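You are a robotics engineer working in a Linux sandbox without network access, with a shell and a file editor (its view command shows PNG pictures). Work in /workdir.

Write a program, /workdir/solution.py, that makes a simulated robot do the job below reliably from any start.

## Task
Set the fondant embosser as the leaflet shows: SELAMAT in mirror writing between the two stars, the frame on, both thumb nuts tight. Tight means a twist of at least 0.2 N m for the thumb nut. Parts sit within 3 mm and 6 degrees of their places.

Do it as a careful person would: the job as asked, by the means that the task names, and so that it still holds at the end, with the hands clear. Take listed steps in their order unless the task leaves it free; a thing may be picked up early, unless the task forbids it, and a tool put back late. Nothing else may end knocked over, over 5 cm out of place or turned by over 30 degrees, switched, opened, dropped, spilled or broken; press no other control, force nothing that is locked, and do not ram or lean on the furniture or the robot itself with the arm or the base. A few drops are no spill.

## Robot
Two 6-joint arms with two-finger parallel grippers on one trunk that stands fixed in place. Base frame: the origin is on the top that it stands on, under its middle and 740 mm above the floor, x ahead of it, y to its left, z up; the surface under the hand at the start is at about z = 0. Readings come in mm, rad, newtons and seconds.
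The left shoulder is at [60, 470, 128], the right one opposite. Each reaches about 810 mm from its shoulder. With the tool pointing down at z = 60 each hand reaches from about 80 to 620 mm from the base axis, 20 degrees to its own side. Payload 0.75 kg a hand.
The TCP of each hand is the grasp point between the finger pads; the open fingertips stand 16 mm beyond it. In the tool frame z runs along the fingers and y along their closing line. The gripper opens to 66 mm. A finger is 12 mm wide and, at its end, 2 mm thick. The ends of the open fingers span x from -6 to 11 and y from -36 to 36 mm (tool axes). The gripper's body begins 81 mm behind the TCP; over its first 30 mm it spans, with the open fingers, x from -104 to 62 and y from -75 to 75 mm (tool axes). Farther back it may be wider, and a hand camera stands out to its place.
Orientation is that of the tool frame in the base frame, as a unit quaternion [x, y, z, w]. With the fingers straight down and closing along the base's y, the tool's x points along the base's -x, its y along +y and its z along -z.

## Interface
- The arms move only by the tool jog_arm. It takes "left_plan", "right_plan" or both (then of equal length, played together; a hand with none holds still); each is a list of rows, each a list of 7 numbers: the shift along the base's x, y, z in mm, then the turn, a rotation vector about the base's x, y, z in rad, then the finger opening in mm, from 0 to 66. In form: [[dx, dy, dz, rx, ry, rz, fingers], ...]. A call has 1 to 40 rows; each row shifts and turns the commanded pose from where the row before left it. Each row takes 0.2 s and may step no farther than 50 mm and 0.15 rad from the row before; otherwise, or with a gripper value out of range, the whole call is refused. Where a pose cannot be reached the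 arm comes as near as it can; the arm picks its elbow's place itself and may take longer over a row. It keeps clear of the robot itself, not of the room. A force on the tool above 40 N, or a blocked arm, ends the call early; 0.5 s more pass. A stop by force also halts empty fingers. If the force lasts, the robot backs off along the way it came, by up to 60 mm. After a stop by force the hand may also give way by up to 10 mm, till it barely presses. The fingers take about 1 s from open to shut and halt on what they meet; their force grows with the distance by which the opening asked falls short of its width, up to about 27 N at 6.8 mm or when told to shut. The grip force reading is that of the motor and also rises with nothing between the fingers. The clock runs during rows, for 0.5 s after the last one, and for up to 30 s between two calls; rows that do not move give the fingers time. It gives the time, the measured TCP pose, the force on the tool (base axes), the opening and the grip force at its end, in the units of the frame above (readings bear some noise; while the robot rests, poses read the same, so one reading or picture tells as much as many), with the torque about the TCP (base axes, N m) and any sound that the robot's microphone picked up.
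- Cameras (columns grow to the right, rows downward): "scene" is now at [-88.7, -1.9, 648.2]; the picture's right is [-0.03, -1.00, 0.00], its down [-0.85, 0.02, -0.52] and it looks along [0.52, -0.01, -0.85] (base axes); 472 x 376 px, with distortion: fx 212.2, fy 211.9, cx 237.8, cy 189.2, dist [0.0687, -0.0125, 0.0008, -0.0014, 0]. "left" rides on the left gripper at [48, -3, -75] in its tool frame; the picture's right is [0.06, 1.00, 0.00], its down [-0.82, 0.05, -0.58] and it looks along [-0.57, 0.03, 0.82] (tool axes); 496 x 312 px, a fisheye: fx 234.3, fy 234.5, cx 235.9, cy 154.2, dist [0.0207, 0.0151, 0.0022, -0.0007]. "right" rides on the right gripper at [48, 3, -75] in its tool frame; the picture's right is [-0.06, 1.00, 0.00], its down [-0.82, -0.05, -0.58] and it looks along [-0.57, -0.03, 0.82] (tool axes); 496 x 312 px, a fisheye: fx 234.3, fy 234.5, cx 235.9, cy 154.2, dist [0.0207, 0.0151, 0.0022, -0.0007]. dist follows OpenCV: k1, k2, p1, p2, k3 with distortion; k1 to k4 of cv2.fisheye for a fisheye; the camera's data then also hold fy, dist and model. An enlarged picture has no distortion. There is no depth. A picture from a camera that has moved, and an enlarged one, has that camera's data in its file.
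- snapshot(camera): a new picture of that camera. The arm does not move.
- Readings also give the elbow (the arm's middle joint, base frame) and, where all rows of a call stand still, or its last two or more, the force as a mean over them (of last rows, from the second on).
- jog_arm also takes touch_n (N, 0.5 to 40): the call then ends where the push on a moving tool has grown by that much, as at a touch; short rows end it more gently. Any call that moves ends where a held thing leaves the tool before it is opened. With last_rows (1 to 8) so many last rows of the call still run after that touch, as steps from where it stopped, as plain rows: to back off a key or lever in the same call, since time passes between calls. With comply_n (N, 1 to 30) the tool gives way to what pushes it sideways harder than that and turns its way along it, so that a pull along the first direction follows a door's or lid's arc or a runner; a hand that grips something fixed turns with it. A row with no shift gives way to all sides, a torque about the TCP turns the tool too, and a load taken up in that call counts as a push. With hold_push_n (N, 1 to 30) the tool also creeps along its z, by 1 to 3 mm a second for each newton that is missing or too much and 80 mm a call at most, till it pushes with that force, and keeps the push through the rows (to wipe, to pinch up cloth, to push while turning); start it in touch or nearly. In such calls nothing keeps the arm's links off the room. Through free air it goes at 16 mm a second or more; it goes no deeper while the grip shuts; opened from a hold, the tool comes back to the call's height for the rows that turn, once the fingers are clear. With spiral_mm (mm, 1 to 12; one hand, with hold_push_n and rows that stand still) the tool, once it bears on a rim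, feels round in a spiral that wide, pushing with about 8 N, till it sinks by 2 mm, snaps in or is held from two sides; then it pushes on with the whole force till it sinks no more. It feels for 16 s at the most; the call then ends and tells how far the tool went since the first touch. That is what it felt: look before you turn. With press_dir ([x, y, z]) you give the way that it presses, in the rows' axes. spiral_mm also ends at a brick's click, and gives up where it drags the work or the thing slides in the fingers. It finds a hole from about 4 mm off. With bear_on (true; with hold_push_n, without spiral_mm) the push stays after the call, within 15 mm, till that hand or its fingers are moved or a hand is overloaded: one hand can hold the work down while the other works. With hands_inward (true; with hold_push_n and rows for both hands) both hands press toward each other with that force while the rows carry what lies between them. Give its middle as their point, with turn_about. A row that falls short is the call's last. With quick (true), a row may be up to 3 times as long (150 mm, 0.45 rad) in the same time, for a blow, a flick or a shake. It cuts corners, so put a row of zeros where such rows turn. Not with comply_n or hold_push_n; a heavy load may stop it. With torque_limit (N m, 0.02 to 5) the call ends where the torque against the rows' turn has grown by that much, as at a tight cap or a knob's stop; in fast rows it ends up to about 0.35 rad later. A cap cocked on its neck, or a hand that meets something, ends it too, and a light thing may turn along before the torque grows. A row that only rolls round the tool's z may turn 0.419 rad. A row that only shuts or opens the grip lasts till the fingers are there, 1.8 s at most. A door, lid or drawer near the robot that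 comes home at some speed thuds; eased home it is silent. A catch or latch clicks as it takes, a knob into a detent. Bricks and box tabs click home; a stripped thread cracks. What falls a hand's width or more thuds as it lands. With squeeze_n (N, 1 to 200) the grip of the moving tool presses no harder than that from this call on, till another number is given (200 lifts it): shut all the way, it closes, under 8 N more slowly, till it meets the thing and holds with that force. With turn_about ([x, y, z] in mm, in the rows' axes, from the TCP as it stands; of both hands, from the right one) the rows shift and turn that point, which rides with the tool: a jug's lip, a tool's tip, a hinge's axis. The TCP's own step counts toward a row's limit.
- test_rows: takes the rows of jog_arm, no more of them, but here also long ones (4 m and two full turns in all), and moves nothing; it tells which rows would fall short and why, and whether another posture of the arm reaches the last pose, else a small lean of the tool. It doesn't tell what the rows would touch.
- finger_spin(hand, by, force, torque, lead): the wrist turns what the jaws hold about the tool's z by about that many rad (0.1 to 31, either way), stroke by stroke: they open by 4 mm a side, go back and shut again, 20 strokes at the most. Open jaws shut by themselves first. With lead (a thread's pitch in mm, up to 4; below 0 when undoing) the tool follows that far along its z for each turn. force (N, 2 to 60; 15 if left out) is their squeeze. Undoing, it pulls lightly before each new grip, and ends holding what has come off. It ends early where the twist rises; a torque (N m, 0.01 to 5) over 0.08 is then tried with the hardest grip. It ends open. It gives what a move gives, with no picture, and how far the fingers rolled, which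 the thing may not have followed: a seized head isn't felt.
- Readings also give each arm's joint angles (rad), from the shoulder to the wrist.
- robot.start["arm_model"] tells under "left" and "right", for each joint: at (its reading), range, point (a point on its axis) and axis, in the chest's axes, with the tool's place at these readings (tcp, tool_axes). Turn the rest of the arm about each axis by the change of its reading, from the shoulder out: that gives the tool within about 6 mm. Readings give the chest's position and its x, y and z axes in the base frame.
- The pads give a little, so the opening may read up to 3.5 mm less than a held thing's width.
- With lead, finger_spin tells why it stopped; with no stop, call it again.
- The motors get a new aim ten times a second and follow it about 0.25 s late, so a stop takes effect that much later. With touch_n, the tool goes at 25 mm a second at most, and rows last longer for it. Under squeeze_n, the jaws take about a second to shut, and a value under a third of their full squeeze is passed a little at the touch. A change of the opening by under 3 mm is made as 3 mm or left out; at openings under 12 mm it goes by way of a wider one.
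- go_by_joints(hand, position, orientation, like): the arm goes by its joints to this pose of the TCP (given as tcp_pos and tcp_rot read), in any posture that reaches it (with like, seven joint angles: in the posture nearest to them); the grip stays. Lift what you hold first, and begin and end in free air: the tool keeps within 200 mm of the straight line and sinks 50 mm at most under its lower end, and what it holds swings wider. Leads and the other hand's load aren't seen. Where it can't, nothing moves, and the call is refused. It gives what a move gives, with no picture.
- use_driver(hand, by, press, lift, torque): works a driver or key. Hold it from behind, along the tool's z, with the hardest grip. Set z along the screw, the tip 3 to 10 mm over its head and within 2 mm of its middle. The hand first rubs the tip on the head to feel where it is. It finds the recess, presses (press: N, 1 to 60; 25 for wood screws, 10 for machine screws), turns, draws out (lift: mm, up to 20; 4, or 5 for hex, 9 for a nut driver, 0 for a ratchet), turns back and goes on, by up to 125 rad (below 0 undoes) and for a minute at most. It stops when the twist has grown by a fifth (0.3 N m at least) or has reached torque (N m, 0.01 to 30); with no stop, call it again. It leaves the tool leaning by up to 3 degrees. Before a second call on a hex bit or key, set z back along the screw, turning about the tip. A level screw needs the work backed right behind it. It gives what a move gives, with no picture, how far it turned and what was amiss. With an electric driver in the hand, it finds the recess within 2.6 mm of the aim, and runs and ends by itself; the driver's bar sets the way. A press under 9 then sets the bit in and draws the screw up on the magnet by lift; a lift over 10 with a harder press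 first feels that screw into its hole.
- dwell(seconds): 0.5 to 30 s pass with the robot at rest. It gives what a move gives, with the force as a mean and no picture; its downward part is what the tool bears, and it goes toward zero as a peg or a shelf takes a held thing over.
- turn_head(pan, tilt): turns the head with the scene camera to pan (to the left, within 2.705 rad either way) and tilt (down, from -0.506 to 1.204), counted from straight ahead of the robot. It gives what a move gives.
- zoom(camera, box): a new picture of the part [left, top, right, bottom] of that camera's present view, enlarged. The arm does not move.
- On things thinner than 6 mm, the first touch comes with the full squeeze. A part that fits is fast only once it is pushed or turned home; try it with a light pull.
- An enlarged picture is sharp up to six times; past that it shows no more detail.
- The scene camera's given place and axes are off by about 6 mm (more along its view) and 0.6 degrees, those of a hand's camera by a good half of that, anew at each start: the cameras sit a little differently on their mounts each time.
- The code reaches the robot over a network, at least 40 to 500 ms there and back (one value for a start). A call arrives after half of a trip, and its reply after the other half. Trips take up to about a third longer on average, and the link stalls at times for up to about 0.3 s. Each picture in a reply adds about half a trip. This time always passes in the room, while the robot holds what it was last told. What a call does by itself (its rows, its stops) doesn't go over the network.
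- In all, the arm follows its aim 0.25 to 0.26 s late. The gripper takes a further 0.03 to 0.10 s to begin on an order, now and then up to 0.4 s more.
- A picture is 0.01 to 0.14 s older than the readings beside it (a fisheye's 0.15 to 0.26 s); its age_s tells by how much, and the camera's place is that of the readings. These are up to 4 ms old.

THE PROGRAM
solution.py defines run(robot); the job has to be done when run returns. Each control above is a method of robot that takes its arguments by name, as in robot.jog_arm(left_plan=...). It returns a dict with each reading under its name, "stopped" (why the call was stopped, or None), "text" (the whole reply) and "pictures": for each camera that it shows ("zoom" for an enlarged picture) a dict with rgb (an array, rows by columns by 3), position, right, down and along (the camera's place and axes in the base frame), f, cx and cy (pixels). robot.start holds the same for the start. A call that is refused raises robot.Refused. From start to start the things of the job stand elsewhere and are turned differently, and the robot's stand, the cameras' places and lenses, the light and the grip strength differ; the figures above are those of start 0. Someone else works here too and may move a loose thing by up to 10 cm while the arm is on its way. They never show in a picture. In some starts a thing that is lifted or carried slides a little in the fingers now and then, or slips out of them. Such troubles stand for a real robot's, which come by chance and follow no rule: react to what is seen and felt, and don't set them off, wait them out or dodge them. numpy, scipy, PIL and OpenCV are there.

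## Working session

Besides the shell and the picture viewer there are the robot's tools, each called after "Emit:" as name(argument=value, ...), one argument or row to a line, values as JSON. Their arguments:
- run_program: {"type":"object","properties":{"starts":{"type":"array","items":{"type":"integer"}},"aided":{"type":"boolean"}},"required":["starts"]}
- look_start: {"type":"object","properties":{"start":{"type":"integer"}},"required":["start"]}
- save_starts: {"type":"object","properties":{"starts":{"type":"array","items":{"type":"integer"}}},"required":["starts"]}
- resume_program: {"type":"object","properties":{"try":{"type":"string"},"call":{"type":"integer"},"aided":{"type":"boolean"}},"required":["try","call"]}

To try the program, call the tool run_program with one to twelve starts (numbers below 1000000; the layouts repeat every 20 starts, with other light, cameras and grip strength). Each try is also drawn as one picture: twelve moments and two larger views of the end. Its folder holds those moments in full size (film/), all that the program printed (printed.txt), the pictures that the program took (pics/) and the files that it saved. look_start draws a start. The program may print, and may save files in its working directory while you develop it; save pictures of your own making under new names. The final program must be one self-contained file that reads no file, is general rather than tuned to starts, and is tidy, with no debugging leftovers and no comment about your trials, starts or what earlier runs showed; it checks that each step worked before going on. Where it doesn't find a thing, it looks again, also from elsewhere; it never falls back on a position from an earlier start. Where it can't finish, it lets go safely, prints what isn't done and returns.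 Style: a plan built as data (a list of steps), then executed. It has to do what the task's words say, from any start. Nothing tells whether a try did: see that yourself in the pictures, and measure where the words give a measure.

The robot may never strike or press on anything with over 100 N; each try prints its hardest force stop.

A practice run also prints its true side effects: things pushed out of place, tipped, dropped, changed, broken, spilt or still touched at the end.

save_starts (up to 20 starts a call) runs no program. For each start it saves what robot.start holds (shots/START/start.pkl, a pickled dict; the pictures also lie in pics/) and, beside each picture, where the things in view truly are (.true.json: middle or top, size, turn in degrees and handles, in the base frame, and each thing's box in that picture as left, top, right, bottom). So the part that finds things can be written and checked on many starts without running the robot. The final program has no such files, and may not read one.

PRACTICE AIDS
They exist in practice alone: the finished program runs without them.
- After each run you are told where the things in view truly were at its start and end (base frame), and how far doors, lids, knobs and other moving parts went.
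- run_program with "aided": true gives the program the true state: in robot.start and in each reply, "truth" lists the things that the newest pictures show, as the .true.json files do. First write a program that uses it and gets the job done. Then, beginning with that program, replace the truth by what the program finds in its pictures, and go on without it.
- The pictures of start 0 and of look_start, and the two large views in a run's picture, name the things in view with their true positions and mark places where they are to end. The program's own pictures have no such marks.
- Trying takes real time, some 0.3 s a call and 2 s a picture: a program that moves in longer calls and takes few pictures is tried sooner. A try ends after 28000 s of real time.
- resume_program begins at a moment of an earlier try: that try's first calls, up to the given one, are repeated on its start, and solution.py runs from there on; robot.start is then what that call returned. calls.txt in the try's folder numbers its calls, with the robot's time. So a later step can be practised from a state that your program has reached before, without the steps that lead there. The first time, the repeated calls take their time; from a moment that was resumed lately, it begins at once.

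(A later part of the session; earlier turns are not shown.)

```bash
cd /workdir && grep -v "  bed" runs/012_start0/notes.txt | awk '/STEP seat tile \* in pocket 1/,/STEP seat tile A in pocket 3/' | cut -c1-110 | head -50; echo ...;  awk '/STEP seat tile M/,/TROUBLE/' runs/012_start0/notes.txt | grep -v "  bed"| tail -22; tail -12 runs/012_start0/notes.txt; grep -E "OFF|TROUBLE|SEATED" runs/012_start2/notes.txt | uniq -w 16| head -40
```

```text
STEP seat tile * in pocket 1 24 64.1
leg * left True [230. 268.  14.] [305.   63.4  26. ] lean 0.0
  see * 27 0.76 [ 3.85  0.08  1.55  0.72 -0.35  0.52]
  see * 29 0.76 [ 0.1  -0.31 -0.4   0.31 -0.13  0.02]
  settle 2 0.75 [ 0.96 -0.91  1.34 -0.06 -0.21  0.15]
  settle 1 0.75 [ 0.74 -0.8   0.98 -0.18  0.35  0.33]
  width 24.8
  see * 36 0.75 [ 0.16  0.32 -0.46 -0.36  0.27 -0.19]
  OFF [-0.37  3.01 24.9  -0.6   2.35 -0.55]
  see * 38 0.77 [-0.15 -0.2  -0.13  0.25 -0.12 -0.06]
  OFF [ 0.26  0.31  4.44  0.46  0.33 -0.04]
  settle 6 1.18 [ 0.06  0.11 -1.31 -0.28 -0.04 -0.18]
  see * 48 0.7 [ 0.28 -0.19  0.23 -1.07 -0.12  0.08]
  OFF [-0.54  0.35  1.31 -0.23 -0.    0.23]
  see * 50 0.71 [ 0.12 -0.01 -0.49  0.55  0.01 -0.1 ]
  OFF [-0.43  0.09  0.92  0.33  0.14  0.03]
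  see * 52 0.72 [-0.14  0.25 -0.36 -0.99  0.1   0.21]
  SEATED [-0.52  0.29  0.71 -0.59  0.27  0.25]
STEP seat tile T in pocket 2 52 114.3
leg T right True [ 239. -301.   14.] [305.   38.8  26. ] lean 0.0
  see T 55 0.76 [-1.73 -0.19  0.38 -0.55 -0.48 -0.07]
  see T 57 0.77 [-0.31 -0.28  0.25 -0.49 -0.22 -0.04]
  settle 2 0.36 [ 0.23  0.57  0.63  0.12 -0.19  0.17]
  settle 1 0.51 [ 0.38  0.5   0.43  0.49  0.06 -0.08]
  width 24.8
  see T 65 0.75 [ 0.29  0.42  0.02 -0.07  0.18  0.37]
  OFF [-0.7   0.96 20.66  0.24  3.51  1.55]
  see T 67 0.77 [-0.42 -0.43 -0.08  0.26  0.16 -0.02]
  OFF [0.55 0.24 4.51 0.63 0.71 0.16]
  settle 6 2.92 [ 0.22 -1.52 -4.25 -1.08 -0.61 -0.06]
  see T 77 0.73 [0.07 0.32 0.18 1.03 0.02 0.09]
  OFF [-0.56 -0.24  1.04  1.39  0.85  0.14]
  see T 79 0.68 [ 0.32 -0.92  0.31 -1.16 -0.5  -0.25]
  SEATED [-0.33 -1.25  1.3   0.22  0.35 -0.13]
STEP seat tile A in pocket 3 79 166.4
...
  OFF [-0.15  0.76  1.29  1.08  0.6  -0.16]
  see M 169 0.73 [ 0.18  0.6  -0.19  0.38 -0.05  0.15]
  OFF [-0.57 -0.07  1.25  1.18  0.72 -0.03]
  see M 171 0.73 [-0.01  0.16 -0.02  0.37  0.02 -0.01]
  OFF [-0.58  0.08  1.23  1.55  0.74 -0.03]
  see M 173 0.73 [-0.15 -0.23  0.14 -0.23 -0.    0.12]
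  OFF [-0.58 -0.06  1.33  1.27  0.73  0.09]
  see M 175 0.73 [-0.02  0.07 -0.1   0.03  0.02 -0.04]
  OFF [-0.6  -0.    1.22  1.27  0.78  0.05]
  see M 177 0.73 [ 0.08  0.06  0.05 -0.01 -0.04  0.14]
  OFF [-0.57 -0.02  1.28  1.27  0.75  0.07]
  see M 179 0.73 [-0.01 -0.14 -0.02 -0.13  0.07  0.07]
  OFF [-0.58 -0.07  1.28  1.18  0.82  0.12]
  see M 181 0.72 [-0.1  -0.19 -0.08  0.12 -0.   -0.04]
  OFF [-0.58 -0.04  1.37  1.22  0.88  0.1 ]
  see M 183 0.71 [-0.04 -0.1   0.08 -0.22 -0.02 -0.01]
  OFF [-0.49  0.27  1.39  1.11  0.78  0.08]
  see M 185 0.71 [ 0.02 -0.12 -0.04 -0.19 -0.03 -0.05]
  OFF [-0.47  0.2   1.44  0.93  0.74  0.04]
  see M 187 0.71 [ 0.04 -0.2  -0.   -0.53 -0.1  -0.1 ]
  OFF [-0.45  0.04  1.41  0.39  0.62 -0.05]
TROUBLE tile M in pocket 4 doesn't go home
STEP seat tile S in pocket 8 320 575.1
leg S left False [366. 272.  14.] [220.   0.  14.] lean 0.0
  see S 322 0.78 [ 0.64 -0.13  1.6  -0.86  0.14 -0.23]
  see S 324 0.79 [ 0.3  -0.   -0.67 -0.44 -0.08  0.04]
  settle 1 0.79 [ 1.17 -0.55  1.63 -0.48 -0.5   0.1 ]
  settle 0 0.72 [0.86 0.44 0.32 0.04 0.05 0.14]
  width 24.8
  see S 329 0.75 [-0.61 -0.28 -0.57  0.12  0.22 -0.19]
  settle 1 0.92 [-1.23 -1.37 -2.08 -0.42 -0.14  0.07]
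  see S 334 0.44 [-1.75 -2.17 -0.29  1.72 -1.31 -0.17]
TROUBLE a part is not where it was
CALL 338 snapshot {'camera': 'scene'} taken
  OFF [-2.74 -0.47 27.81  0.04 -0.12  0.39]
  OFF [-0.71 -0.54  9.07 -0.04 -0.1  -0.34]
  OFF [ 0.28  1.08  1.97  1.52 -0.08  0.24]
  OFF [ 0.44  1.15  2.09  1.9  -0.34  0.24]
  OFF [ 0.56  1.1   2.09  1.86 -0.54  0.32]
  OFF [ 0.58  1.15  2.17  1.91 -0.58  0.38]
  OFF [ 0.65  1.14  2.25  1.85 -0.68  0.45]
  OFF [ 0.77  1.13  2.32  1.74 -0.91  0.42]
  OFF [ 0.74  1.07  2.22  1.7  -0.74  0.34]
  OFF [ 0.81  1.09  2.34  1.62 -0.85  0.33]
  OFF [ 0.79  1.01  2.15  1.62 -0.73  0.27]
  OFF [ 0.78  1.05  2.13  1.71 -0.64  0.31]
  OFF [ 0.72  0.99  2.02  1.67 -0.49  0.24]
  OFF [ 0.52  0.98  2.03  1.67 -0.01  0.07]
  OFF [ 0.59  0.95  1.9   1.7  -0.13  0.05]
TROUBLE tile * in pocket 1 doesn't go home
  OFF [ 0.79 -0.97 19.94 -0.68  0.57  1.22]
  OFF [-0.07 -0.23  6.67 -0.54  0.34  0.34]
  OFF [-0.18  0.53  1.89 -0.34  0.28 -0.01]
  OFF [-0.18 -0.17  1.21 -0.23 -0.07 -0.26]
  OFF [-0.19  0.42  1.33  0.25  0.33 -0.06]
  OFF [-0.21  0.8   1.3   0.46  0.38  0.  ]
  OFF [-0.21  1.    1.4   0.7   0.39  0.04]
  OFF [-0.32  0.53  1.19  0.38  0.35  0.11]
  SEATED [ 0.07  0.7   1.72  0.35 -0.46  0.28]
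  OFF [ 2.6   1.16 32.11  0.55  0.62  0.44]
  OFF [-2.37 -0.44  7.    0.16  0.01  0.17]
  OFF [-0.28  0.99  1.83  0.88 -0.83  0.16]
  OFF [-0.3   1.1   1.54  1.12 -0.9   0.14]
  OFF [-0.28  1.16  1.34  1.09 -0.95  0.17]
  OFF [-0.31  1.38  1.54  1.21 -0.81  0.19]
  OFF [-0.26  1.36  1.39  1.24 -0.98  0.27]
  OFF [-0.19  1.28  1.28  1.23 -1.16  0.39]
  SEATED [-0.43  1.3   1.14  0.68 -0.67  0.32]
  OFF [-1.37  3.2  29.16  0.4  -0.58 -0.35]
  OFF [-2.29 -0.61  6.86  0.53  0.35 -0.07]
  OFF [ 0.53  0.33  5.6   0.54  0.38 -0.17]
  OFF [ 0.48  0.15  5.82  0.96  0.84 -0.03]
  OFF [-0.92 -0.97  3.22  0.85  2.21  0.48]
  OFF [ 1.59  4.75  7.53  0.95 -1.6   0.1 ]
```

```bash
cd /workdir && ls && wc -l src/*
```

```text
build.py
bundle.py
cal_arm.py
cal_bed.py
cal_tile.py
dev.py
kin.py
lib0.py
mont.py
pics
plot.py
runs
shots
solution.py
src
start0
tmp
v0.py
  109 src/a_geom.py
  170 src/b_shapes.py
  150 src/c_view.py
  230 src/d_arm.py
  196 src/e_world.py
   12 src/f_survey.py
  244 src/g_job.py
   36 src/z_debug.py
 1147 total
```

```bash
cd /workdir && cat src/a_geom.py src/b_shapes.py
```

```text
"""Sets the fondant embosser: nine tiles in the leaflet's order, the clamp frame, both thumb nuts.

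Lengths are in mm and angles in rad. A pose is a 4 x 4 matrix.
"""
import collections
import copy
import functools
import itertools

import cv2
import numpy as np
from scipy.spatial.transform import Rotation

X, Y, Z = np.eye(3)


# ---------------------------------------------------------------- geometry

def turn(vector):
    return cv2.Rodrigues(np.array(vector, float))[0]


def turn_of(matrix):
    return Rotation.from_matrix(matrix[:3, :3]).as_rotvec()


def pose(axes=None, at=(0, 0, 0)):
    T = np.eye(4)
    if axes is not None:
        T[:3, :3] = axes
    T[:3, 3] = at
    return T


def flat(x, y, z, yaw=0.0):
    return pose(turn(yaw * Z), (x, y, z))


def inv(T):
    return pose(T[:3, :3].T, -T[:3, :3].T @ T[:3, 3])


def apply(T, points):
    return np.asarray(points, float) @ T[:3, :3].T + T[:3, 3]


def moved(T, step):
    """The pose shifted by step[:3] and turned about its own origin by step[3:], in the outer axes."""
    step = np.r_[step, np.zeros(6 - len(step))]
    return pose(turn(step[3:]) @ T[:3, :3], T[:3, 3] + step[:3])


def raised(T, height):
    return moved(T, (0, 0, height))


def step_between(A, B):
    return np.r_[B[:3, 3] - A[:3, 3], turn_of(B[:3, :3] @ A[:3, :3].T)]


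def norm(v):
    return float(np.linalg.norm(v))


def unit(v):
    return np.asarray(v, float) / np.linalg.norm(v, axis=-1, keepdims=True)


def wrap(angle):
    return (angle + np.pi) % (2 * np.pi) - np.pi


def yaw_of(T):
    return float(np.arctan2(T[1, 0] - T[0, 1], T[0, 0] + T[1, 1]))


def tilt_of(T):
    return float(np.arccos(np.clip(T[2, 2], -1, 1)))


def corners(box):
    return np.array(list(itertools.product(*zip(*box))), float)


def spread(shift, rise, tilt, yaw):
    """The covariance of a step, from how far a pose may be off sideways, up, in tilt and in yaw."""
    return np.diag(np.square([shift, shift, rise, tilt, tilt, yaw]))


def carried(cov, lever):
    """The covariance of a step, taken over to a point that lies by the lever from the first."""
    A = np.eye(6)
    A[:3, 3:] = np.cross(np.eye(3), lever).T
    return A @ cov @ A.T


def box_gap(points, box):
    """How far each point lies outside the box (low corner, high corner); below 0 inside it."""
    out = np.maximum(np.subtract(box[0], points), np.subtract(points, box[1]))
    return np.linalg.norm(np.maximum(out, 0), axis=-1) + np.minimum(out.max(-1), 0)


def ray_hits_box(eye, points, box, margin=0.2):
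    """Which of the points the box hides from the eye."""
    ray = points - eye
    ray = np.where(np.abs(ray) < 1e-9, 1e-9, ray)
    a, b = (np.add(box[0], margin) - eye) / ray, (np.subtract(box[1], margin) - eye) / ray
    enter, leave = np.minimum(a, b).max(1), np.maximum(a, b).min(1)
    return (enter < leave) & (enter < 1) & (leave > 0)
# ---------------------------------------------------------------- what the parts look like

BOARD_TOP = 14.0
PITCH, POCKET_FLOOR, PLATE_TOP = 24.6, 12.0, 16.0
STUD_Y, STUD_TOP = 138.4, 41.0
FOOT_TOP, BODY_TOP, GLYPH_TOP, STROKE = 5.0, 21.0, 24.5, 1.36
FRAME_TOP, NUT_TOP = 8.0, 20.0

S_HALF = [(6.4, 5.5), (9, 3.05), (9, -3.05), (5.8, -5.5), (1.8, -4.3)]
GLYPHS = {
    "T": [[(9, 6.15), (9, -6.15)], [(9, 0), (-9, 0)]],
    "A": [[(-9, 6.5), (9, 0), (-9, -6.5)], [(-3.15, 4.39), (-3.15, -4.39)]],
    "M": [[(-9, 6.2), (9, 6.2), (-2.6, 0), (9, -6.2), (-9, -6.2)]],
    "L": [[(9, -4.6), (-9, -4.6), (-9, 5.7)]],
    "E": [[(9, 5.1), (9, -5.2), (-9, -5.2), (-9, 5.1)], [(0, -5.2), (0, 2.6)]],
    "S": [S_HALF + [(-x, -y) for x, y in S_HALF[::-1]]],
    "*": [[(6.73, 0), (-6.73, 0)], [(3.37, 5.83), (-3.37, -5.83)], [(3.37, -5.83), (-3.37, 5.83)]],
}


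class Shape:
    """A part's edges and its solid boxes.

    An edge sample holds a point, the edge's direction, the normals of the two faces that meet there, and whether it
    shows only as an outline.
    """

    def __init__(self, spacing):
        self.spacing, self.boxes, self.edges = spacing, [], np.zeros((0, 13))

    def line(self, a, b, face, other, outline=False, spacing=None):
        a, b = np.array(a, float), np.array(b, float)
        count = max(1, round(norm(b - a) / (spacing or self.spacing)))
        self.add([np.r_[a + (b - a) * (0.05 + 0.9 * (k + 0.5) / count), unit(b - a), face, other, outline]
                  for k in range(count)])

    def add(self, samples):
        self.edges = np.vstack([self.edges, *samples])

    def rect(self, box, z, up, out):
        """The box's rim at height z, between a face that looks up (1) or down and sides that look out (1) or in."""
        (x0, y0, _), (x1, y1, _) = box
        for a, b, side in (((x0, y0), (x1, y0), -Y), ((x0, y1), (x1, y1), Y), ((x0, y0), (x0, y1), -X),
                           ((x1, y0), (x1, y1), X)):
            self.line((*a, z), (*b, z), up * Z if up else out * side, out * side)

    def block(self, x, y, low, high, stands=False):
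        box = ((-x, -y, low), (x, y, high))
        self.rect(box, high, 1, 1)
        self.rect(box, low, 0 if stands else -1, 1)
        for s, t in itertools.product((-1, 1), repeat=2):
            self.line((s * x, t * y, low), (s * x, t * y, high), s * X, t * Y)
        return box

    def ring(self, y, z, radius, up, out, count):
        for a in np.arange(count) * 2 * np.pi / count:
            side = turn(a * Z) @ X
            self.add([np.r_[radius * side + (0, y, z), np.cross(Z, side), up * Z if up else out * side, out * side, 0]])

    def barrel(self, y, low, high, radius):
        for a in np.arange(24) * np.pi / 12:
            left, side, right = (turn((a + k * np.pi / 24) * Z) @ X for k in (-1, 0, 1))
            self.line(radius * side + (0, y, low), radius * side + (0, y, high), left, right, True, 2.5)

    def hidden(self, eye, points):
        return np.any([ray_hits_box(eye, points, box) for box in self.boxes] + [np.zeros(len(points), bool)], 0)

    def facing(self, eye):
        """The edge samples that can be seen from the eye, which is given in the part's own axes."""
        sight = unit(eye - self.edges[:, :3])
        one, other = ((sight * self.edges[:, k:k + 3]).sum(1) for k in (6, 9))
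        edges = self.edges[np.where(self.edges[:, 12] > 0, one * other < 0, np.maximum(one, other) > 0.03)]
        return edges[~self.hidden(eye, edges[:, :3])]


class TileShape(Shape):
    """The origin is under the foot's middle, x runs toward the glyph's head."""

    def __init__(self, glyph):
        super().__init__(2.5)
        self.boxes = [self.block(16.8, 9.8, 0.2, FOOT_TOP - 0.2), self.block(12.7, 9.7, FOOT_TOP, BODY_TOP - 0.2, True)]
        self.bounds = ((-17, -10, 0), (17, 10, GLYPH_TOP))
        self.strokes = np.array([line[k:k + 2] for line in GLYPHS.get(glyph, []) for k in range(len(line) - 1)], float)
        self.ink = np.zeros((300, 300), np.uint8)
        for a, b in self.strokes:
            cv2.line(self.ink, *(tuple(np.round(p * 10 + 150).astype(int).tolist()) for p in (a, b)), 1,
                     round(20 * STROKE) - 4)
            along = unit(np.r_[b - a, 0])
            side = np.cross(Z, along)
            rim = [(p, s * side) for p in np.linspace(a, b, 2 + round(norm(b - a) / 3)) for s in (-1, 1)]
            rim += [(p, turn(u * Z) @ along * s) for p, s in ((a, -1), (b, 1)) for u in (-0.6, 0.6)]
            self.add([np.r_[np.r_[p, z] + STROKE * out, np.cross(Z, out), face, out, 0]
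                      for p, out in rim for z, face in ((GLYPH_TOP, Z), (BODY_TOP, out))])
        self.edges = self.edges[~self.inked(self.edges[:, :3], 0.1)]

    def inked(self, points, extra=0.0):
        cell = np.clip(np.round(points[..., :2] * 10 + 150).astype(int), 0, 299)
        level = np.abs(points[..., 2] - (BODY_TOP + GLYPH_TOP) / 2) < (GLYPH_TOP - BODY_TOP) / 2 + extra
        return level & (self.ink[cell[..., 1], cell[..., 0]] > 0)

    def hidden(self, eye, points):
        rays = points + unit(eye - points) * np.array([0.6, 1.3, 2.2, 3.3, 4.8, 6.8, 9.3, 12])[:, None, None]
        return super().hidden(eye, points) | self.inked(rays).any(0)


def bed_shape():
    """The origin is under the bed's middle; its FRONT label lies toward -x."""
    bed = Shape(4.0)
    bed.bounds = ((-40, -160, 0), (40, 160, PLATE_TOP))
    bed.boxes = [((-39.65, -159.6, 0), (39.65, 159.6, POCKET_FLOOR - 0.3))]
    bed.rect(bed.boxes[0], POCKET_FLOOR - 0.3, 1, 1)
    bed.block(28, 155.5, POCKET_FLOOR, PLATE_TOP, True)
    bed.rect(((-38.5, -30, 0), (-29.8, 30, 0)), POCKET_FLOOR, 1, 1)
    walls = [-155.5]
    for y in np.arange(-4, 5) * PITCH:
        pocket = ((-17.8, y - 10.8, 0), (17.8, y + 10.8, 0))
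        bed.rect(pocket, PLATE_TOP, 1, -1)
        bed.rect(pocket, POCKET_FLOOR, 0, -1)
        walls += [y - 10.8, y + 10.8]
    spans = [(-28, 28, a, b) for a, b in np.reshape(walls + [155.5], (-1, 2))]
    spans += [(-28, -17.8, -155.5, 155.5), (17.8, 28, -155.5, 155.5)]
    bed.boxes += [((x0, y0, POCKET_FLOOR - 1), (x1, y1, PLATE_TOP)) for x0, x1, y0, y1 in spans]
    for y in (-STUD_Y, STUD_Y):
        bed.barrel(y, PLATE_TOP + 2, STUD_TOP - 1, 3.0)
    return bed


def frame_shape():
    frame = Shape(4.0)
    frame.bounds = frame.block(26, 155, 0, FRAME_TOP)
    window = ((-14, -109.5, 0), (14, 109.5, 0))
    frame.rect(window, FRAME_TOP, 1, -1)
    frame.rect(window, 0, 0, -1)
    for y in (-STUD_Y, STUD_Y):
        frame.ring(y, FRAME_TOP, 3.6, 1, -1, 12)
    spans = [(-26, -14, -155, 155), (14, 26, -155, 155), (-26, 26, -155, -109.5), (-26, 26, 109.5, 155)]
    frame.boxes = [((x0, y0, 0), (x1, y1, FRAME_TOP)) for x0, x1, y0, y1 in spans]
    return frame


def nut_shape():
    nut = Shape(2.5)
    nut.bounds = ((-13.5, -13.5, 0), (13.5, 13.5, NUT_TOP))
    nut.ring(0, NUT_TOP, 13.1, 1, 1, 48)
    nut.ring(0, NUT_TOP, 3.15, 1, -1, 24)
    nut.ring(0, 8, 13.1, -1, 1, 48)
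    nut.barrel(0, 8, NUT_TOP, 13.3)
    nut.boxes = [((-9, -9, 8), (9, 9, NUT_TOP))]
    return nut


def fingertip_shape(opening):
    """The fingertips' outline as the hand's camera sees it, in the tool's axes."""
    tips = Shape(0.6)
    for s in (-1, 1):
        line = [(x, s * (opening / 2 + y), z) for x, y, z in
                ((10.8, 5.0, 5.5), (8.74, 0.07, 16.17), (-1.55, 0, 15.82), (-7.5, 1.65, -0.8))]
        for a, b in zip(line, line[1:]):
            tips.line(a, b, -Z, -Z)
    return tips


def finger_points(opening, depths=(0, 5, 10, 16, 24, 34, 48, 64, 80, 97)):
    """For each finger, points on its edges at these distances from its tip, in the tool's axes."""
    return [np.array([(x, s * (opening / 2 + y), 16 - d) for d in depths for y in (0, 2 + 0.36 * d)
                      for x in np.linspace(-1.6 - 0.36 * d, 8.8 + 0.2 * d, 3)]) for s in (-1, 1)]


TILES = {glyph: TileShape(glyph) for glyph in [*GLYPHS, "?"]}
SHAPES = {**TILES, "bed": bed_shape(), "frame": frame_shape(), "nut": nut_shape()}
```

```bash
cd /workdir && cat src/c_view.py
```

```text
# ---------------------------------------------------------------- finding a shape's pose in a picture

Fit = collections.namedtuple("Fit", "pose share cov")


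def camera_pose(picture):
    axes = Rotation.from_matrix(np.c_[picture["right"], picture["down"], picture["along"]]).as_matrix()
    return pose(axes, picture["position"])


def zoom_box(picture, points, least):
    """The part of a camera's whole view that shows these points, which are given in the camera's axes."""
    ray = points[:, :2] / np.maximum(points[:, 2:], 1)
    r = np.linalg.norm(ray, axis=1, keepdims=True) + 1e-9
    k = picture["dist"]
    if picture["model"] == "fisheye":
        bent = np.arctan(r) * np.polyval([k[3], k[2], k[1], k[0], 1], np.arctan(r) ** 2)
    else:
        bent = r * np.polyval([k[1], k[0], 1], np.minimum(r * r, 3))
    size = np.array(picture["rgb"].shape[1::-1])
    pixels = np.clip(ray / r * bent * (picture["f"], picture["fy"]) + (picture["cx"], picture["cy"]), 0, size)
    low, high = pixels.min(0), pixels.max(0)
    half = np.minimum(np.maximum(high - low, least), size) / 2
    middle = np.clip((low + high) / 2, half, size - half)
    return [int(v) for v in np.r_[middle - half, middle + half]]


class View:
    """An enlarged picture, with the best knowledge of where its camera stood."""

    def __init__(self, picture, camera):
        self.rgb, self.camera = picture["rgb"], camera
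        self.f, self.centre = picture["f"], np.array([picture["cx"], picture["cy"]])
        self.size = np.array(self.rgb.shape[1::-1])
        self.log = cv2.GaussianBlur(np.log(self.rgb.astype(np.float32) + 14), (0, 0), 0.7)
        self.covered, self.blocks = np.zeros(self.rgb.shape[:2], np.uint8), []

    def project(self, points):
        p = apply(inv(self.camera), points)
        return self.f * p[..., :2] / np.maximum(p[..., 2:], 1) + self.centre

    def on_level(self, pixels, z):
        """The points at height z that these pixels show."""
        rays = np.c_[(np.reshape(pixels, (-1, 2)) - self.centre) / self.f, np.ones(np.size(pixels) // 2)]
        rays = rays @ self.camera[:3, :3].T
        return self.camera[:3, 3] + rays * (z - self.camera[2, 3]) / rays[:, 2:]

    def paint(self, canvas, points, value):
        points = points[apply(inv(self.camera), points)[:, 2] > 10]
        if len(points) > 2:
            hull = cv2.convexHull(np.round(np.clip(self.project(points), -2000, 2000) * 8).astype(np.int32))
            cv2.fillConvexPoly(canvas, hull, value, shift=3)

    def behind(self, blocks, fingers=()):
        """This view without what the blocks (each a pose and a box) and the fingers (each a set of points) hide."""
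        view = copy.copy(self)
        view.covered, view.blocks = self.covered.copy(), self.blocks + list(blocks)
        for points in fingers:
            self.paint(view.covered, points, 1)
        return view

    def edges_of(self, shape, T):
        """For the shape's edges in view: their pixels, their normals, and how a step of the pose moves them."""
        edges = shape.facing(apply(inv(T), self.camera[:3, 3]))
        points = apply(T, edges[:, :3])
        pixels = self.project(points)
        cell = np.clip(pixels, 0, self.size - 1).astype(int)
        shown = (pixels > 4).all(1) & (pixels < self.size - 5).all(1) & (self.covered[cell[:, 1], cell[:, 0]] == 0)
        for place, box in self.blocks:
            shown &= ~ray_hits_box(apply(inv(place), self.camera[:3, 3]), apply(inv(place), points), box, -0.5)
        edges, points, pixels = edges[shown], points[shown], pixels[shown]
        by_shift = np.stack([self.project(points + 0.01 * axis) - pixels for axis in (X, Y, Z)], 2) / 0.01
        along = unit((by_shift @ (edges[:, 3:6] @ T[:3, :3].T)[..., None])[..., 0] + 1e-9)
        by_turn = np.cross((points - T[:3, 3])[:, None], by_shift)
        return pixels, np.c_[along[:, 1], -along[:, 0]], np.concatenate([by_shift, by_turn], 2)

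    def edges_near(self, pixels, normals, reach):
        """The offsets and strengths of the picture's clearest edges along each normal."""
        out, aside = np.arange(-reach - 4, reach + 5), np.linspace(-2.5, 2.5, 5)
        grid = (pixels[:, None, None] + out[:, None, None] * normals[:, None, None]
                + aside[:, None] * (normals[:, ::-1] * (-1, 1))[:, None, None])
        grid = grid.reshape(len(pixels), -1, 2).astype(np.float32)
        profile = cv2.remap(self.log, grid[..., 0], grid[..., 1], cv2.INTER_LINEAR, borderMode=cv2.BORDER_REPLICATE)
        profile = profile.reshape(len(pixels), len(out), len(aside), 3).mean(2)
        slope = np.linalg.norm(profile[:, 2:] - profile[:, :-2], axis=2) / 2
        before, here, after = slope[:, 2:-4], slope[:, 3:-3], slope[:, 4:-2]
        sharp = np.maximum(here - 0.7 * np.minimum(slope[:, :-6], slope[:, 6:]) - 0.003, 0)
        peak = (here >= before) & (here > after)
        strength = peak * sharp / (sharp + 0.03)
        offset = out[4:-4] + peak * 0.5 * (before - after) / np.minimum(before - 2 * here + after, -1e-6)
        best = np.argsort(-strength, axis=1)[:, :max(3, reach // 2)]
        return np.take_along_axis(offset, best, 1), np.take_along_axis(strength, best, 1)

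    def edge_maps(self):
        """For eight directions of the normal: how clear an edge lies near each pixel."""
        across, down = (cv2.Sobel(self.log, -1, *d, scale=1 / 8) for d in ((1, 0), (0, 1)))
        slopes = [np.linalg.norm(across * np.cos(a) + down * np.sin(a), axis=2) for a in np.arange(8) * np.pi / 8]
        maps = []
        for k, slope in enumerate(slopes):
            clear = np.maximum(slope - 1.5 * slopes[k - 4] - 0.7 * cv2.blur(slope, (7, 7)), 0).astype(np.float32)
            maps.append(cv2.GaussianBlur(cv2.dilate(clear / (clear + 0.03), np.ones((3, 3))), (0, 0), 1.5))
        return np.array(maps)

    def guesses(self, shape, T, cov, keep):
        """The poses round T whose edges fall best on the picture's, each with its score."""
        pixels, normals, moves = self.edges_of(shape, T)
        if len(pixels) < 15:
            return []
        some = np.linspace(0, len(pixels) - 1, min(len(pixels), 120)).astype(int)
        pixels, normals, moves = pixels[some], normals[some], moves[some] @ np.linalg.cholesky(cov)
        ways = np.round(np.arctan2(normals[:, 1], normals[:, 0]) * 8 / np.pi).astype(int) % 8
        across = np.einsum("na,nak->nk", normals, moves)
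        widths, axes = np.linalg.svd(across / np.sqrt(len(some)), full_matrices=False)[1:]
        count = int(np.clip(4 * np.prod(np.maximum(1, widths)), 50, 40000))
        draws = np.random.default_rng(0).normal(size=(count, 6)) * np.clip(widths, 0.01, 1.2) @ axes
        at = np.clip(pixels.ravel() + draws @ moves.reshape(-1, 6).T + 0.5, 0, np.tile(self.size - 1, len(some)))
        at = at.astype(int)
        scores = self.edge_maps[ways, at[:, 1::2], at[:, ::2]].mean(1) - 0.002 * (draws ** 2).sum(1)
        found = []
        while len(found) < keep and scores.max() > 0:
            best = scores.argmax()
            found.append((scores[best], moved(T, np.linalg.cholesky(cov) @ draws[best])))
            scores[np.linalg.norm((draws - draws[best]) @ axes.T * widths, axis=1) < 4] = -1
        return found

    def refine(self, shape, T, expected, cov):
        """Draws the pose onto the picture's edges; the share tells how much of the shape found an edge."""
        belief, known, share = np.linalg.inv(cov), np.zeros((6, 6)), 0.0
        for reach, widths in ((10, (4, 3, 2.2)), (6, (2, 1.5, 1.2)), (4, (1.0, 0.8, 0.8))):
            pixels, normals, moves = self.edges_of(shape, T)
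            if len(pixels) < 15:
                return Fit(expected, 0.0, cov)
            across = np.einsum("na,nak->nk", normals, moves)
            offsets, strengths = self.edges_near(pixels, normals, reach)
            step, pull = np.zeros(6), belief @ step_between(T, expected)
            for width in np.repeat(widths, 2):
                weights = strengths * np.exp(-0.5 * ((offsets - (across @ step)[:, None]) / width) ** 2)
                weights /= weights.sum(1, keepdims=True) + 0.15
                trust = 0.15 / width ** 2
                known = trust * (across.T * weights.sum(1)) @ across
                step = np.linalg.solve(known + belief, trust * across.T @ (weights * offsets).sum(1) + pull)
                share = float(weights.sum(1).mean())
            T = moved(T, step)
        return Fit(T, share, np.linalg.inv(known + belief))

    def fit(self, shape, expected, cov, tries=4):
        """The shape's pose, sought as far round the expected one as the covariance allows."""
        starts = [expected] + [T for _, T in self.guesses(shape, expected, cov, tries)]
        return max((self.refine(shape, T, expected, cov) for T in starts), key=lambda fit: fit.share)
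```

```bash
cd /workdir && cat src/d_arm.py
```

```text
# ---------------------------------------------------------------- an arm with soft joints and untrue readings

JOINTS = [0, 1, 3, 4, 5, 6]
PLAY = np.array([2.5, 21, 6, 1.3, 2.5, 2]) / 1000
SCATTER = np.array([1.5, 2.5, 3.5, 1.8, 2.5, 2.2]) / 1000
SHOULDER = 1
FAULT_COV = np.diag(np.square([6, 6, 2] + [0.04] * 6 + [1.5] * 3 + [0.007] * 3))
WOBBLE = spread(0.7, 0.7, 0.005, 0.005)
WIDE_BOX = [106, 20, 366, 200]


class Trouble(Exception):
    """A step did not go as planned."""


class Arm:
    """Moves one hand and keeps track of where it truly is.

    Friction holds each joint back from its aim by its play, on top of a sag, so the aim is set ahead by both.
    The readings are off by a fault: a shift of the base, an offset of each joint, a shift and turn of the tool.
    The fault is learnt from sights of the bed.
    """

    def __init__(self, robot, side):
        start = robot.start
        model = start["arm_model"][side]
        chest = pose(np.array(start["chest axes"]).T, start["chest position"])
        self.robot, self.side, self.lens = robot, side, start["pictures"][side]
        self.zero, self.limits = np.array(model["at"])[JOINTS], np.array(model["range"])[JOINTS]
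        self.pivots = apply(chest, model["point"])[JOINTS]
        self.axes = unit(np.array(model["axis"])[JOINTS] @ chest[:3, :3].T)
        self.end = chest @ pose(Rotation.from_matrix(np.array(model["tool_axes"]).T).as_matrix(), model["tcp"])
        self.fault, self.fault_cov, self.sights, self.mount = np.zeros(15), FAULT_COV, [], np.eye(4)
        self.read(start)
        self.aim, self.sag, self.opening = self.q.copy(), np.zeros(6), 66.0
        self.eye = inv(self.model(self.q)[0]) @ camera_pose(self.lens)

    # kinematics

    def model(self, q):
        """The tool's pose at these joint angles, and its step for a turn of each joint."""
        R, at, axes, pivots = np.eye(3), np.zeros(3), [], []
        for axis, pivot, angle in zip(self.axes, self.pivots, q - self.zero):
            axes.append(R @ axis)
            pivots.append(R @ pivot + at)
            R = R @ turn(axis * angle)
            at = pivots[-1] - R @ pivot
        T = pose(R, at) @ self.end
        return T, np.hstack([np.cross(axes, T[:3, 3] - pivots), axes]).T

    def solve(self, T, q):
        for _ in range(25):
            here, moves = self.model(q)
            change = np.linalg.lstsq(moves, step_between(here, T), rcond=None)[0]
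            q = q + change / max(1, np.abs(change).max() / 0.5)
            if np.abs(change).max() < 1e-5:
                return q
        return None

    def tool_at(self, q):
        T = self.model(q + self.fault[3:9])[0] @ pose(turn(self.fault[12:]), self.fault[9:12])
        return moved(T, self.fault[:3])

    @property
    def tool(self):
        return self.tool_at(self.q)

    def joints_for(self, T, near=None):
        """The joint readings at which the tool truly has this pose, or None if it is out of easy reach."""
        T = moved(T, -self.fault[:3]) @ inv(pose(turn(self.fault[12:]), self.fault[9:12]))
        if near is None:
            out, now = T[:3, 3] - 200 * T[:3, 2] - self.pivots[0], self.pivots[4] - self.pivots[0]
            near = np.array([self.zero[0] + self.axes[0, 2] * wrap(np.arctan2(*out[1::-1]) - np.arctan2(*now[1::-1])),
                             0.2, 1.25, 0, 1.7, 0])
            near[5] = yaw_of(inv(self.model(near)[0]) @ T)
        q = self.solve(T, near)
        if q is None:
            return None
        q = wrap(q - self.fault[3:9])
        inside = (q > self.limits[:, 0] + 0.1).all() and (q < self.limits[:, 1] - 0.1).all()
        return q if inside and q[2] > 0.35 and q[4] > 0.25 else None

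    # learning the fault

    def fault_moves(self, q):
        T, moves = self.model(q + self.fault[3:9])
        return np.hstack([np.eye(6)[:, :3], moves, np.kron(np.eye(2), T[:3, :3])])

    def doubt(self, point):
        """How far a thing at this point may seem to be off, seen from the hand."""
        moves = self.fault_moves(self.q)
        return carried(2 * (moves @ self.fault_cov @ moves.T + WOBBLE), point - self.tool[:3, 3])

    def learn(self, fit, true_pose):
        lever = self.tool[:3, 3] - fit.pose[:3, 3]
        seen_from = true_pose @ inv(fit.pose) @ self.tool
        self.sights = [s for s in self.sights if np.abs(s[0] - self.q).max() > 0.06]
        self.sights.append((self.q, seen_from, np.linalg.inv(carried(fit.cov, lever) + WOBBLE)))
        for _ in range(3):
            known = np.linalg.inv(FAULT_COV)
            pull = -known @ self.fault
            for q, tool, weight in self.sights:
                moves = self.fault_moves(q)
                known = known + moves.T @ weight @ moves
                pull = pull + moves.T @ weight @ step_between(self.tool_at(q), tool)
            self.fault_cov = np.linalg.inv(known)
            self.fault = self.fault + self.fault_cov @ pull

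    # looking

    def look(self, points=None):
        """An enlarged picture of the points, or else of all round the fingertips."""
        box = WIDE_BOX
        if points is not None:
            box = zoom_box(self.lens, apply(inv(self.tool @ self.mount @ self.eye), points), 110)
        picture = self.robot.zoom(camera=self.side, box=box)["pictures"]["zoom"]
        return View(picture, self.tool @ self.mount @ inv(self.model(self.q)[0]) @ camera_pose(picture))

    def fingers(self):
        return [apply(self.tool, finger) for finger in finger_points(self.width + 1.5, (-1, 16, 40, 70))]

    def find_fingertips(self):
        """Tells from the fingertips in the picture how the camera sits on the hand."""
        fit = self.look().fit(fingertip_shape(self.width), self.tool, spread(3, 3.5, 0.004, 0.005))
        note("tips", self.side, fit.share, step_between(self.tool, fit.pose))  # DBG
        if fit.share > 0.7:
            self.mount = inv(fit.pose) @ self.tool @ self.mount
        return fit.share > 0.7

    # moving

    def read(self, reply):
        q = np.array(reply[f"{self.side}_joint angles"])[JOINTS]
        T, moves = self.model(q)
        self.q = q + np.linalg.pinv(moves[:3]) @ (reply[f"{self.side}_tcp_pos"] - T[:3, 3])
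        self.width = reply[f"{self.side}_gripper_width"]

    def order(self, control, **arguments):
        """Calls a control that moves the hand. After a stop the aim is no longer where it was sent."""
        reply = getattr(self.robot, control)(**arguments)
        self.read(reply)
        if reply["stopped"] or control != "jog_arm":
            self.aim = self.q + self.sag
        return reply

    def send(self, aims, rest=2):
        rows, last = [], self.model(self.aim)[0]
        for T in (self.model(q)[0] for q in aims):
            step, last = step_between(last, T), T
            parts = 1 + int(max(norm(step[:3]) / 48, norm(step[3:]) / 0.145))
            rows += [[*(step / parts).tolist(), self.opening]] * parts
        rows += [[0.0] * 6 + [self.opening]] * rest
        self.aim = aims[-1] if len(aims) else self.aim
        for first in range(0, len(rows), 40):
            reply = self.order("jog_arm", **{f"{self.side}_plan": rows[first:first + 40]})
            if reply["stopped"]:
                raise Trouble(f"the {self.side} arm stopped: {reply['stopped']}")

    def follow(self, path, learn):
        """Takes the joints along the path. In free air, where they come to rest tells their sag."""
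        before, mark, lead, way, aims = self.q, self.q, self.aim - self.q, np.zeros(6), []
        for q in path:
            going = np.abs(q - mark) > 0.0003
            way, mark = np.where(going, np.sign(q - mark), way), np.where(going, q, mark)
            aims.append(q + np.where(way != 0, self.sag + way * PLAY, lead))
        if len(aims) == 1:
            aims = [self.aim + part * (aims[0] - self.aim) for part in (0.55, 0.85, 1)]
        self.send(aims)
        record("move", self.side, before, path[-1], way, self.aim, self.q, self.sag, len(path), learn)  # DBG
        lead = self.aim - self.q
        told = np.where(way != 0, lead - way * PLAY, np.clip(self.sag, lead - PLAY, lead + PLAY))
        self.sag = self.sag + learn * (told - self.sag)

    def line(self, start, T, stride):
        """Joint angles that take the tool from the start angles to the pose, in a straight line."""
        goal = self.joints_for(T, start if np.abs(step_between(self.tool_at(start), T)[3:]).max() < 0.5 else None)
        if goal is None:
            raise Trouble(f"the {self.side} arm can't reach its place")
        origin = self.tool_at(start)[:3, 3]
        count = 1 + int(1.5 * max(norm(T[:3, 3] - origin) / stride, np.abs(goal - start).max() / 0.16))
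        path = []
        for t in (0.5 - 0.5 * np.cos(np.pi * (k + 1) / count) for k in range(count)):
            blend = start + t * (goal - start)
            q = self.joints_for(pose(self.tool_at(blend)[:3, :3], origin + t * (T[:3, 3] - origin)), blend)
            path.append(blend if q is None else q)
        return path

    def goto(self, *poses, stride=40):
        path = [self.q]
        for T in poses:
            path += self.line(path[-1], T, stride)
        self.follow(path[1:], learn=0.8 if len(path) > 5 else 0.5)

    def settle(self, goal, part, slack, above=0.0, tries=7):
        """Nudges the part (a pose in the tool's axes) to where the shoulder alone would lower it onto the goal.

        A joint that moves lands a little off, so only those are moved that gain more than they scatter.
        The slack is what is good enough: sideways, in height, in tilt and in yaw.
        """
        weights = 1 / np.array(slack)[[0, 0, 1, 2, 2, 3]]
        for _ in range(tries):
            here = self.tool @ part
            moves = self.model(self.q + self.fault[3:9])[1]
            moves[:3] += np.cross(moves[3:].T, here[:3, 3] - self.tool[:3, 3]).T
            miss, options = step_between(here, goal), []
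            for chosen in itertools.product((0, 1), repeat=5):
                used = np.insert(chosen, SHOULDER, 1).astype(bool)
                A = weights[:, None] * moves * used
                change = np.linalg.lstsq(A, weights * miss, rcond=None)[0] * used
                left = norm(weights * miss - A @ change)
                options.append((left ** 2 + 0.5 * np.sum(np.delete(A * SCATTER, SHOULDER, 1) ** 2), left, change))
            change = np.zeros(6) if options[0][1] < 1 else min(options[1:], key=lambda option: option[0])[2]
            change[SHOULDER] = 0
            rise = miss[2] + above - moves[2] @ change
            if abs(rise) > slack[1]:
                change[SHOULDER] = rise / moves[2, SHOULDER]
            if not change.any():
                break
            self.follow([self.q + change], learn=0.4)
        note("  settle", _, options[0][1], step_between(self.tool @ part, goal))  # DBG

    def lower(self, depth):
        """Lowers the tool with the shoulder alone; what it meets on the way is pressed only lightly."""
        change = np.eye(6)[SHOULDER] * -depth / self.model(self.q)[1][2, SHOULDER]
        count = 3 + int(abs(depth) / 3)
        self.follow([self.q + change * (k + 1) / count for k in range(count)], learn=0)

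    def grip(self, opening):
        self.opening = float(opening)
        self.send([], rest=3)
```

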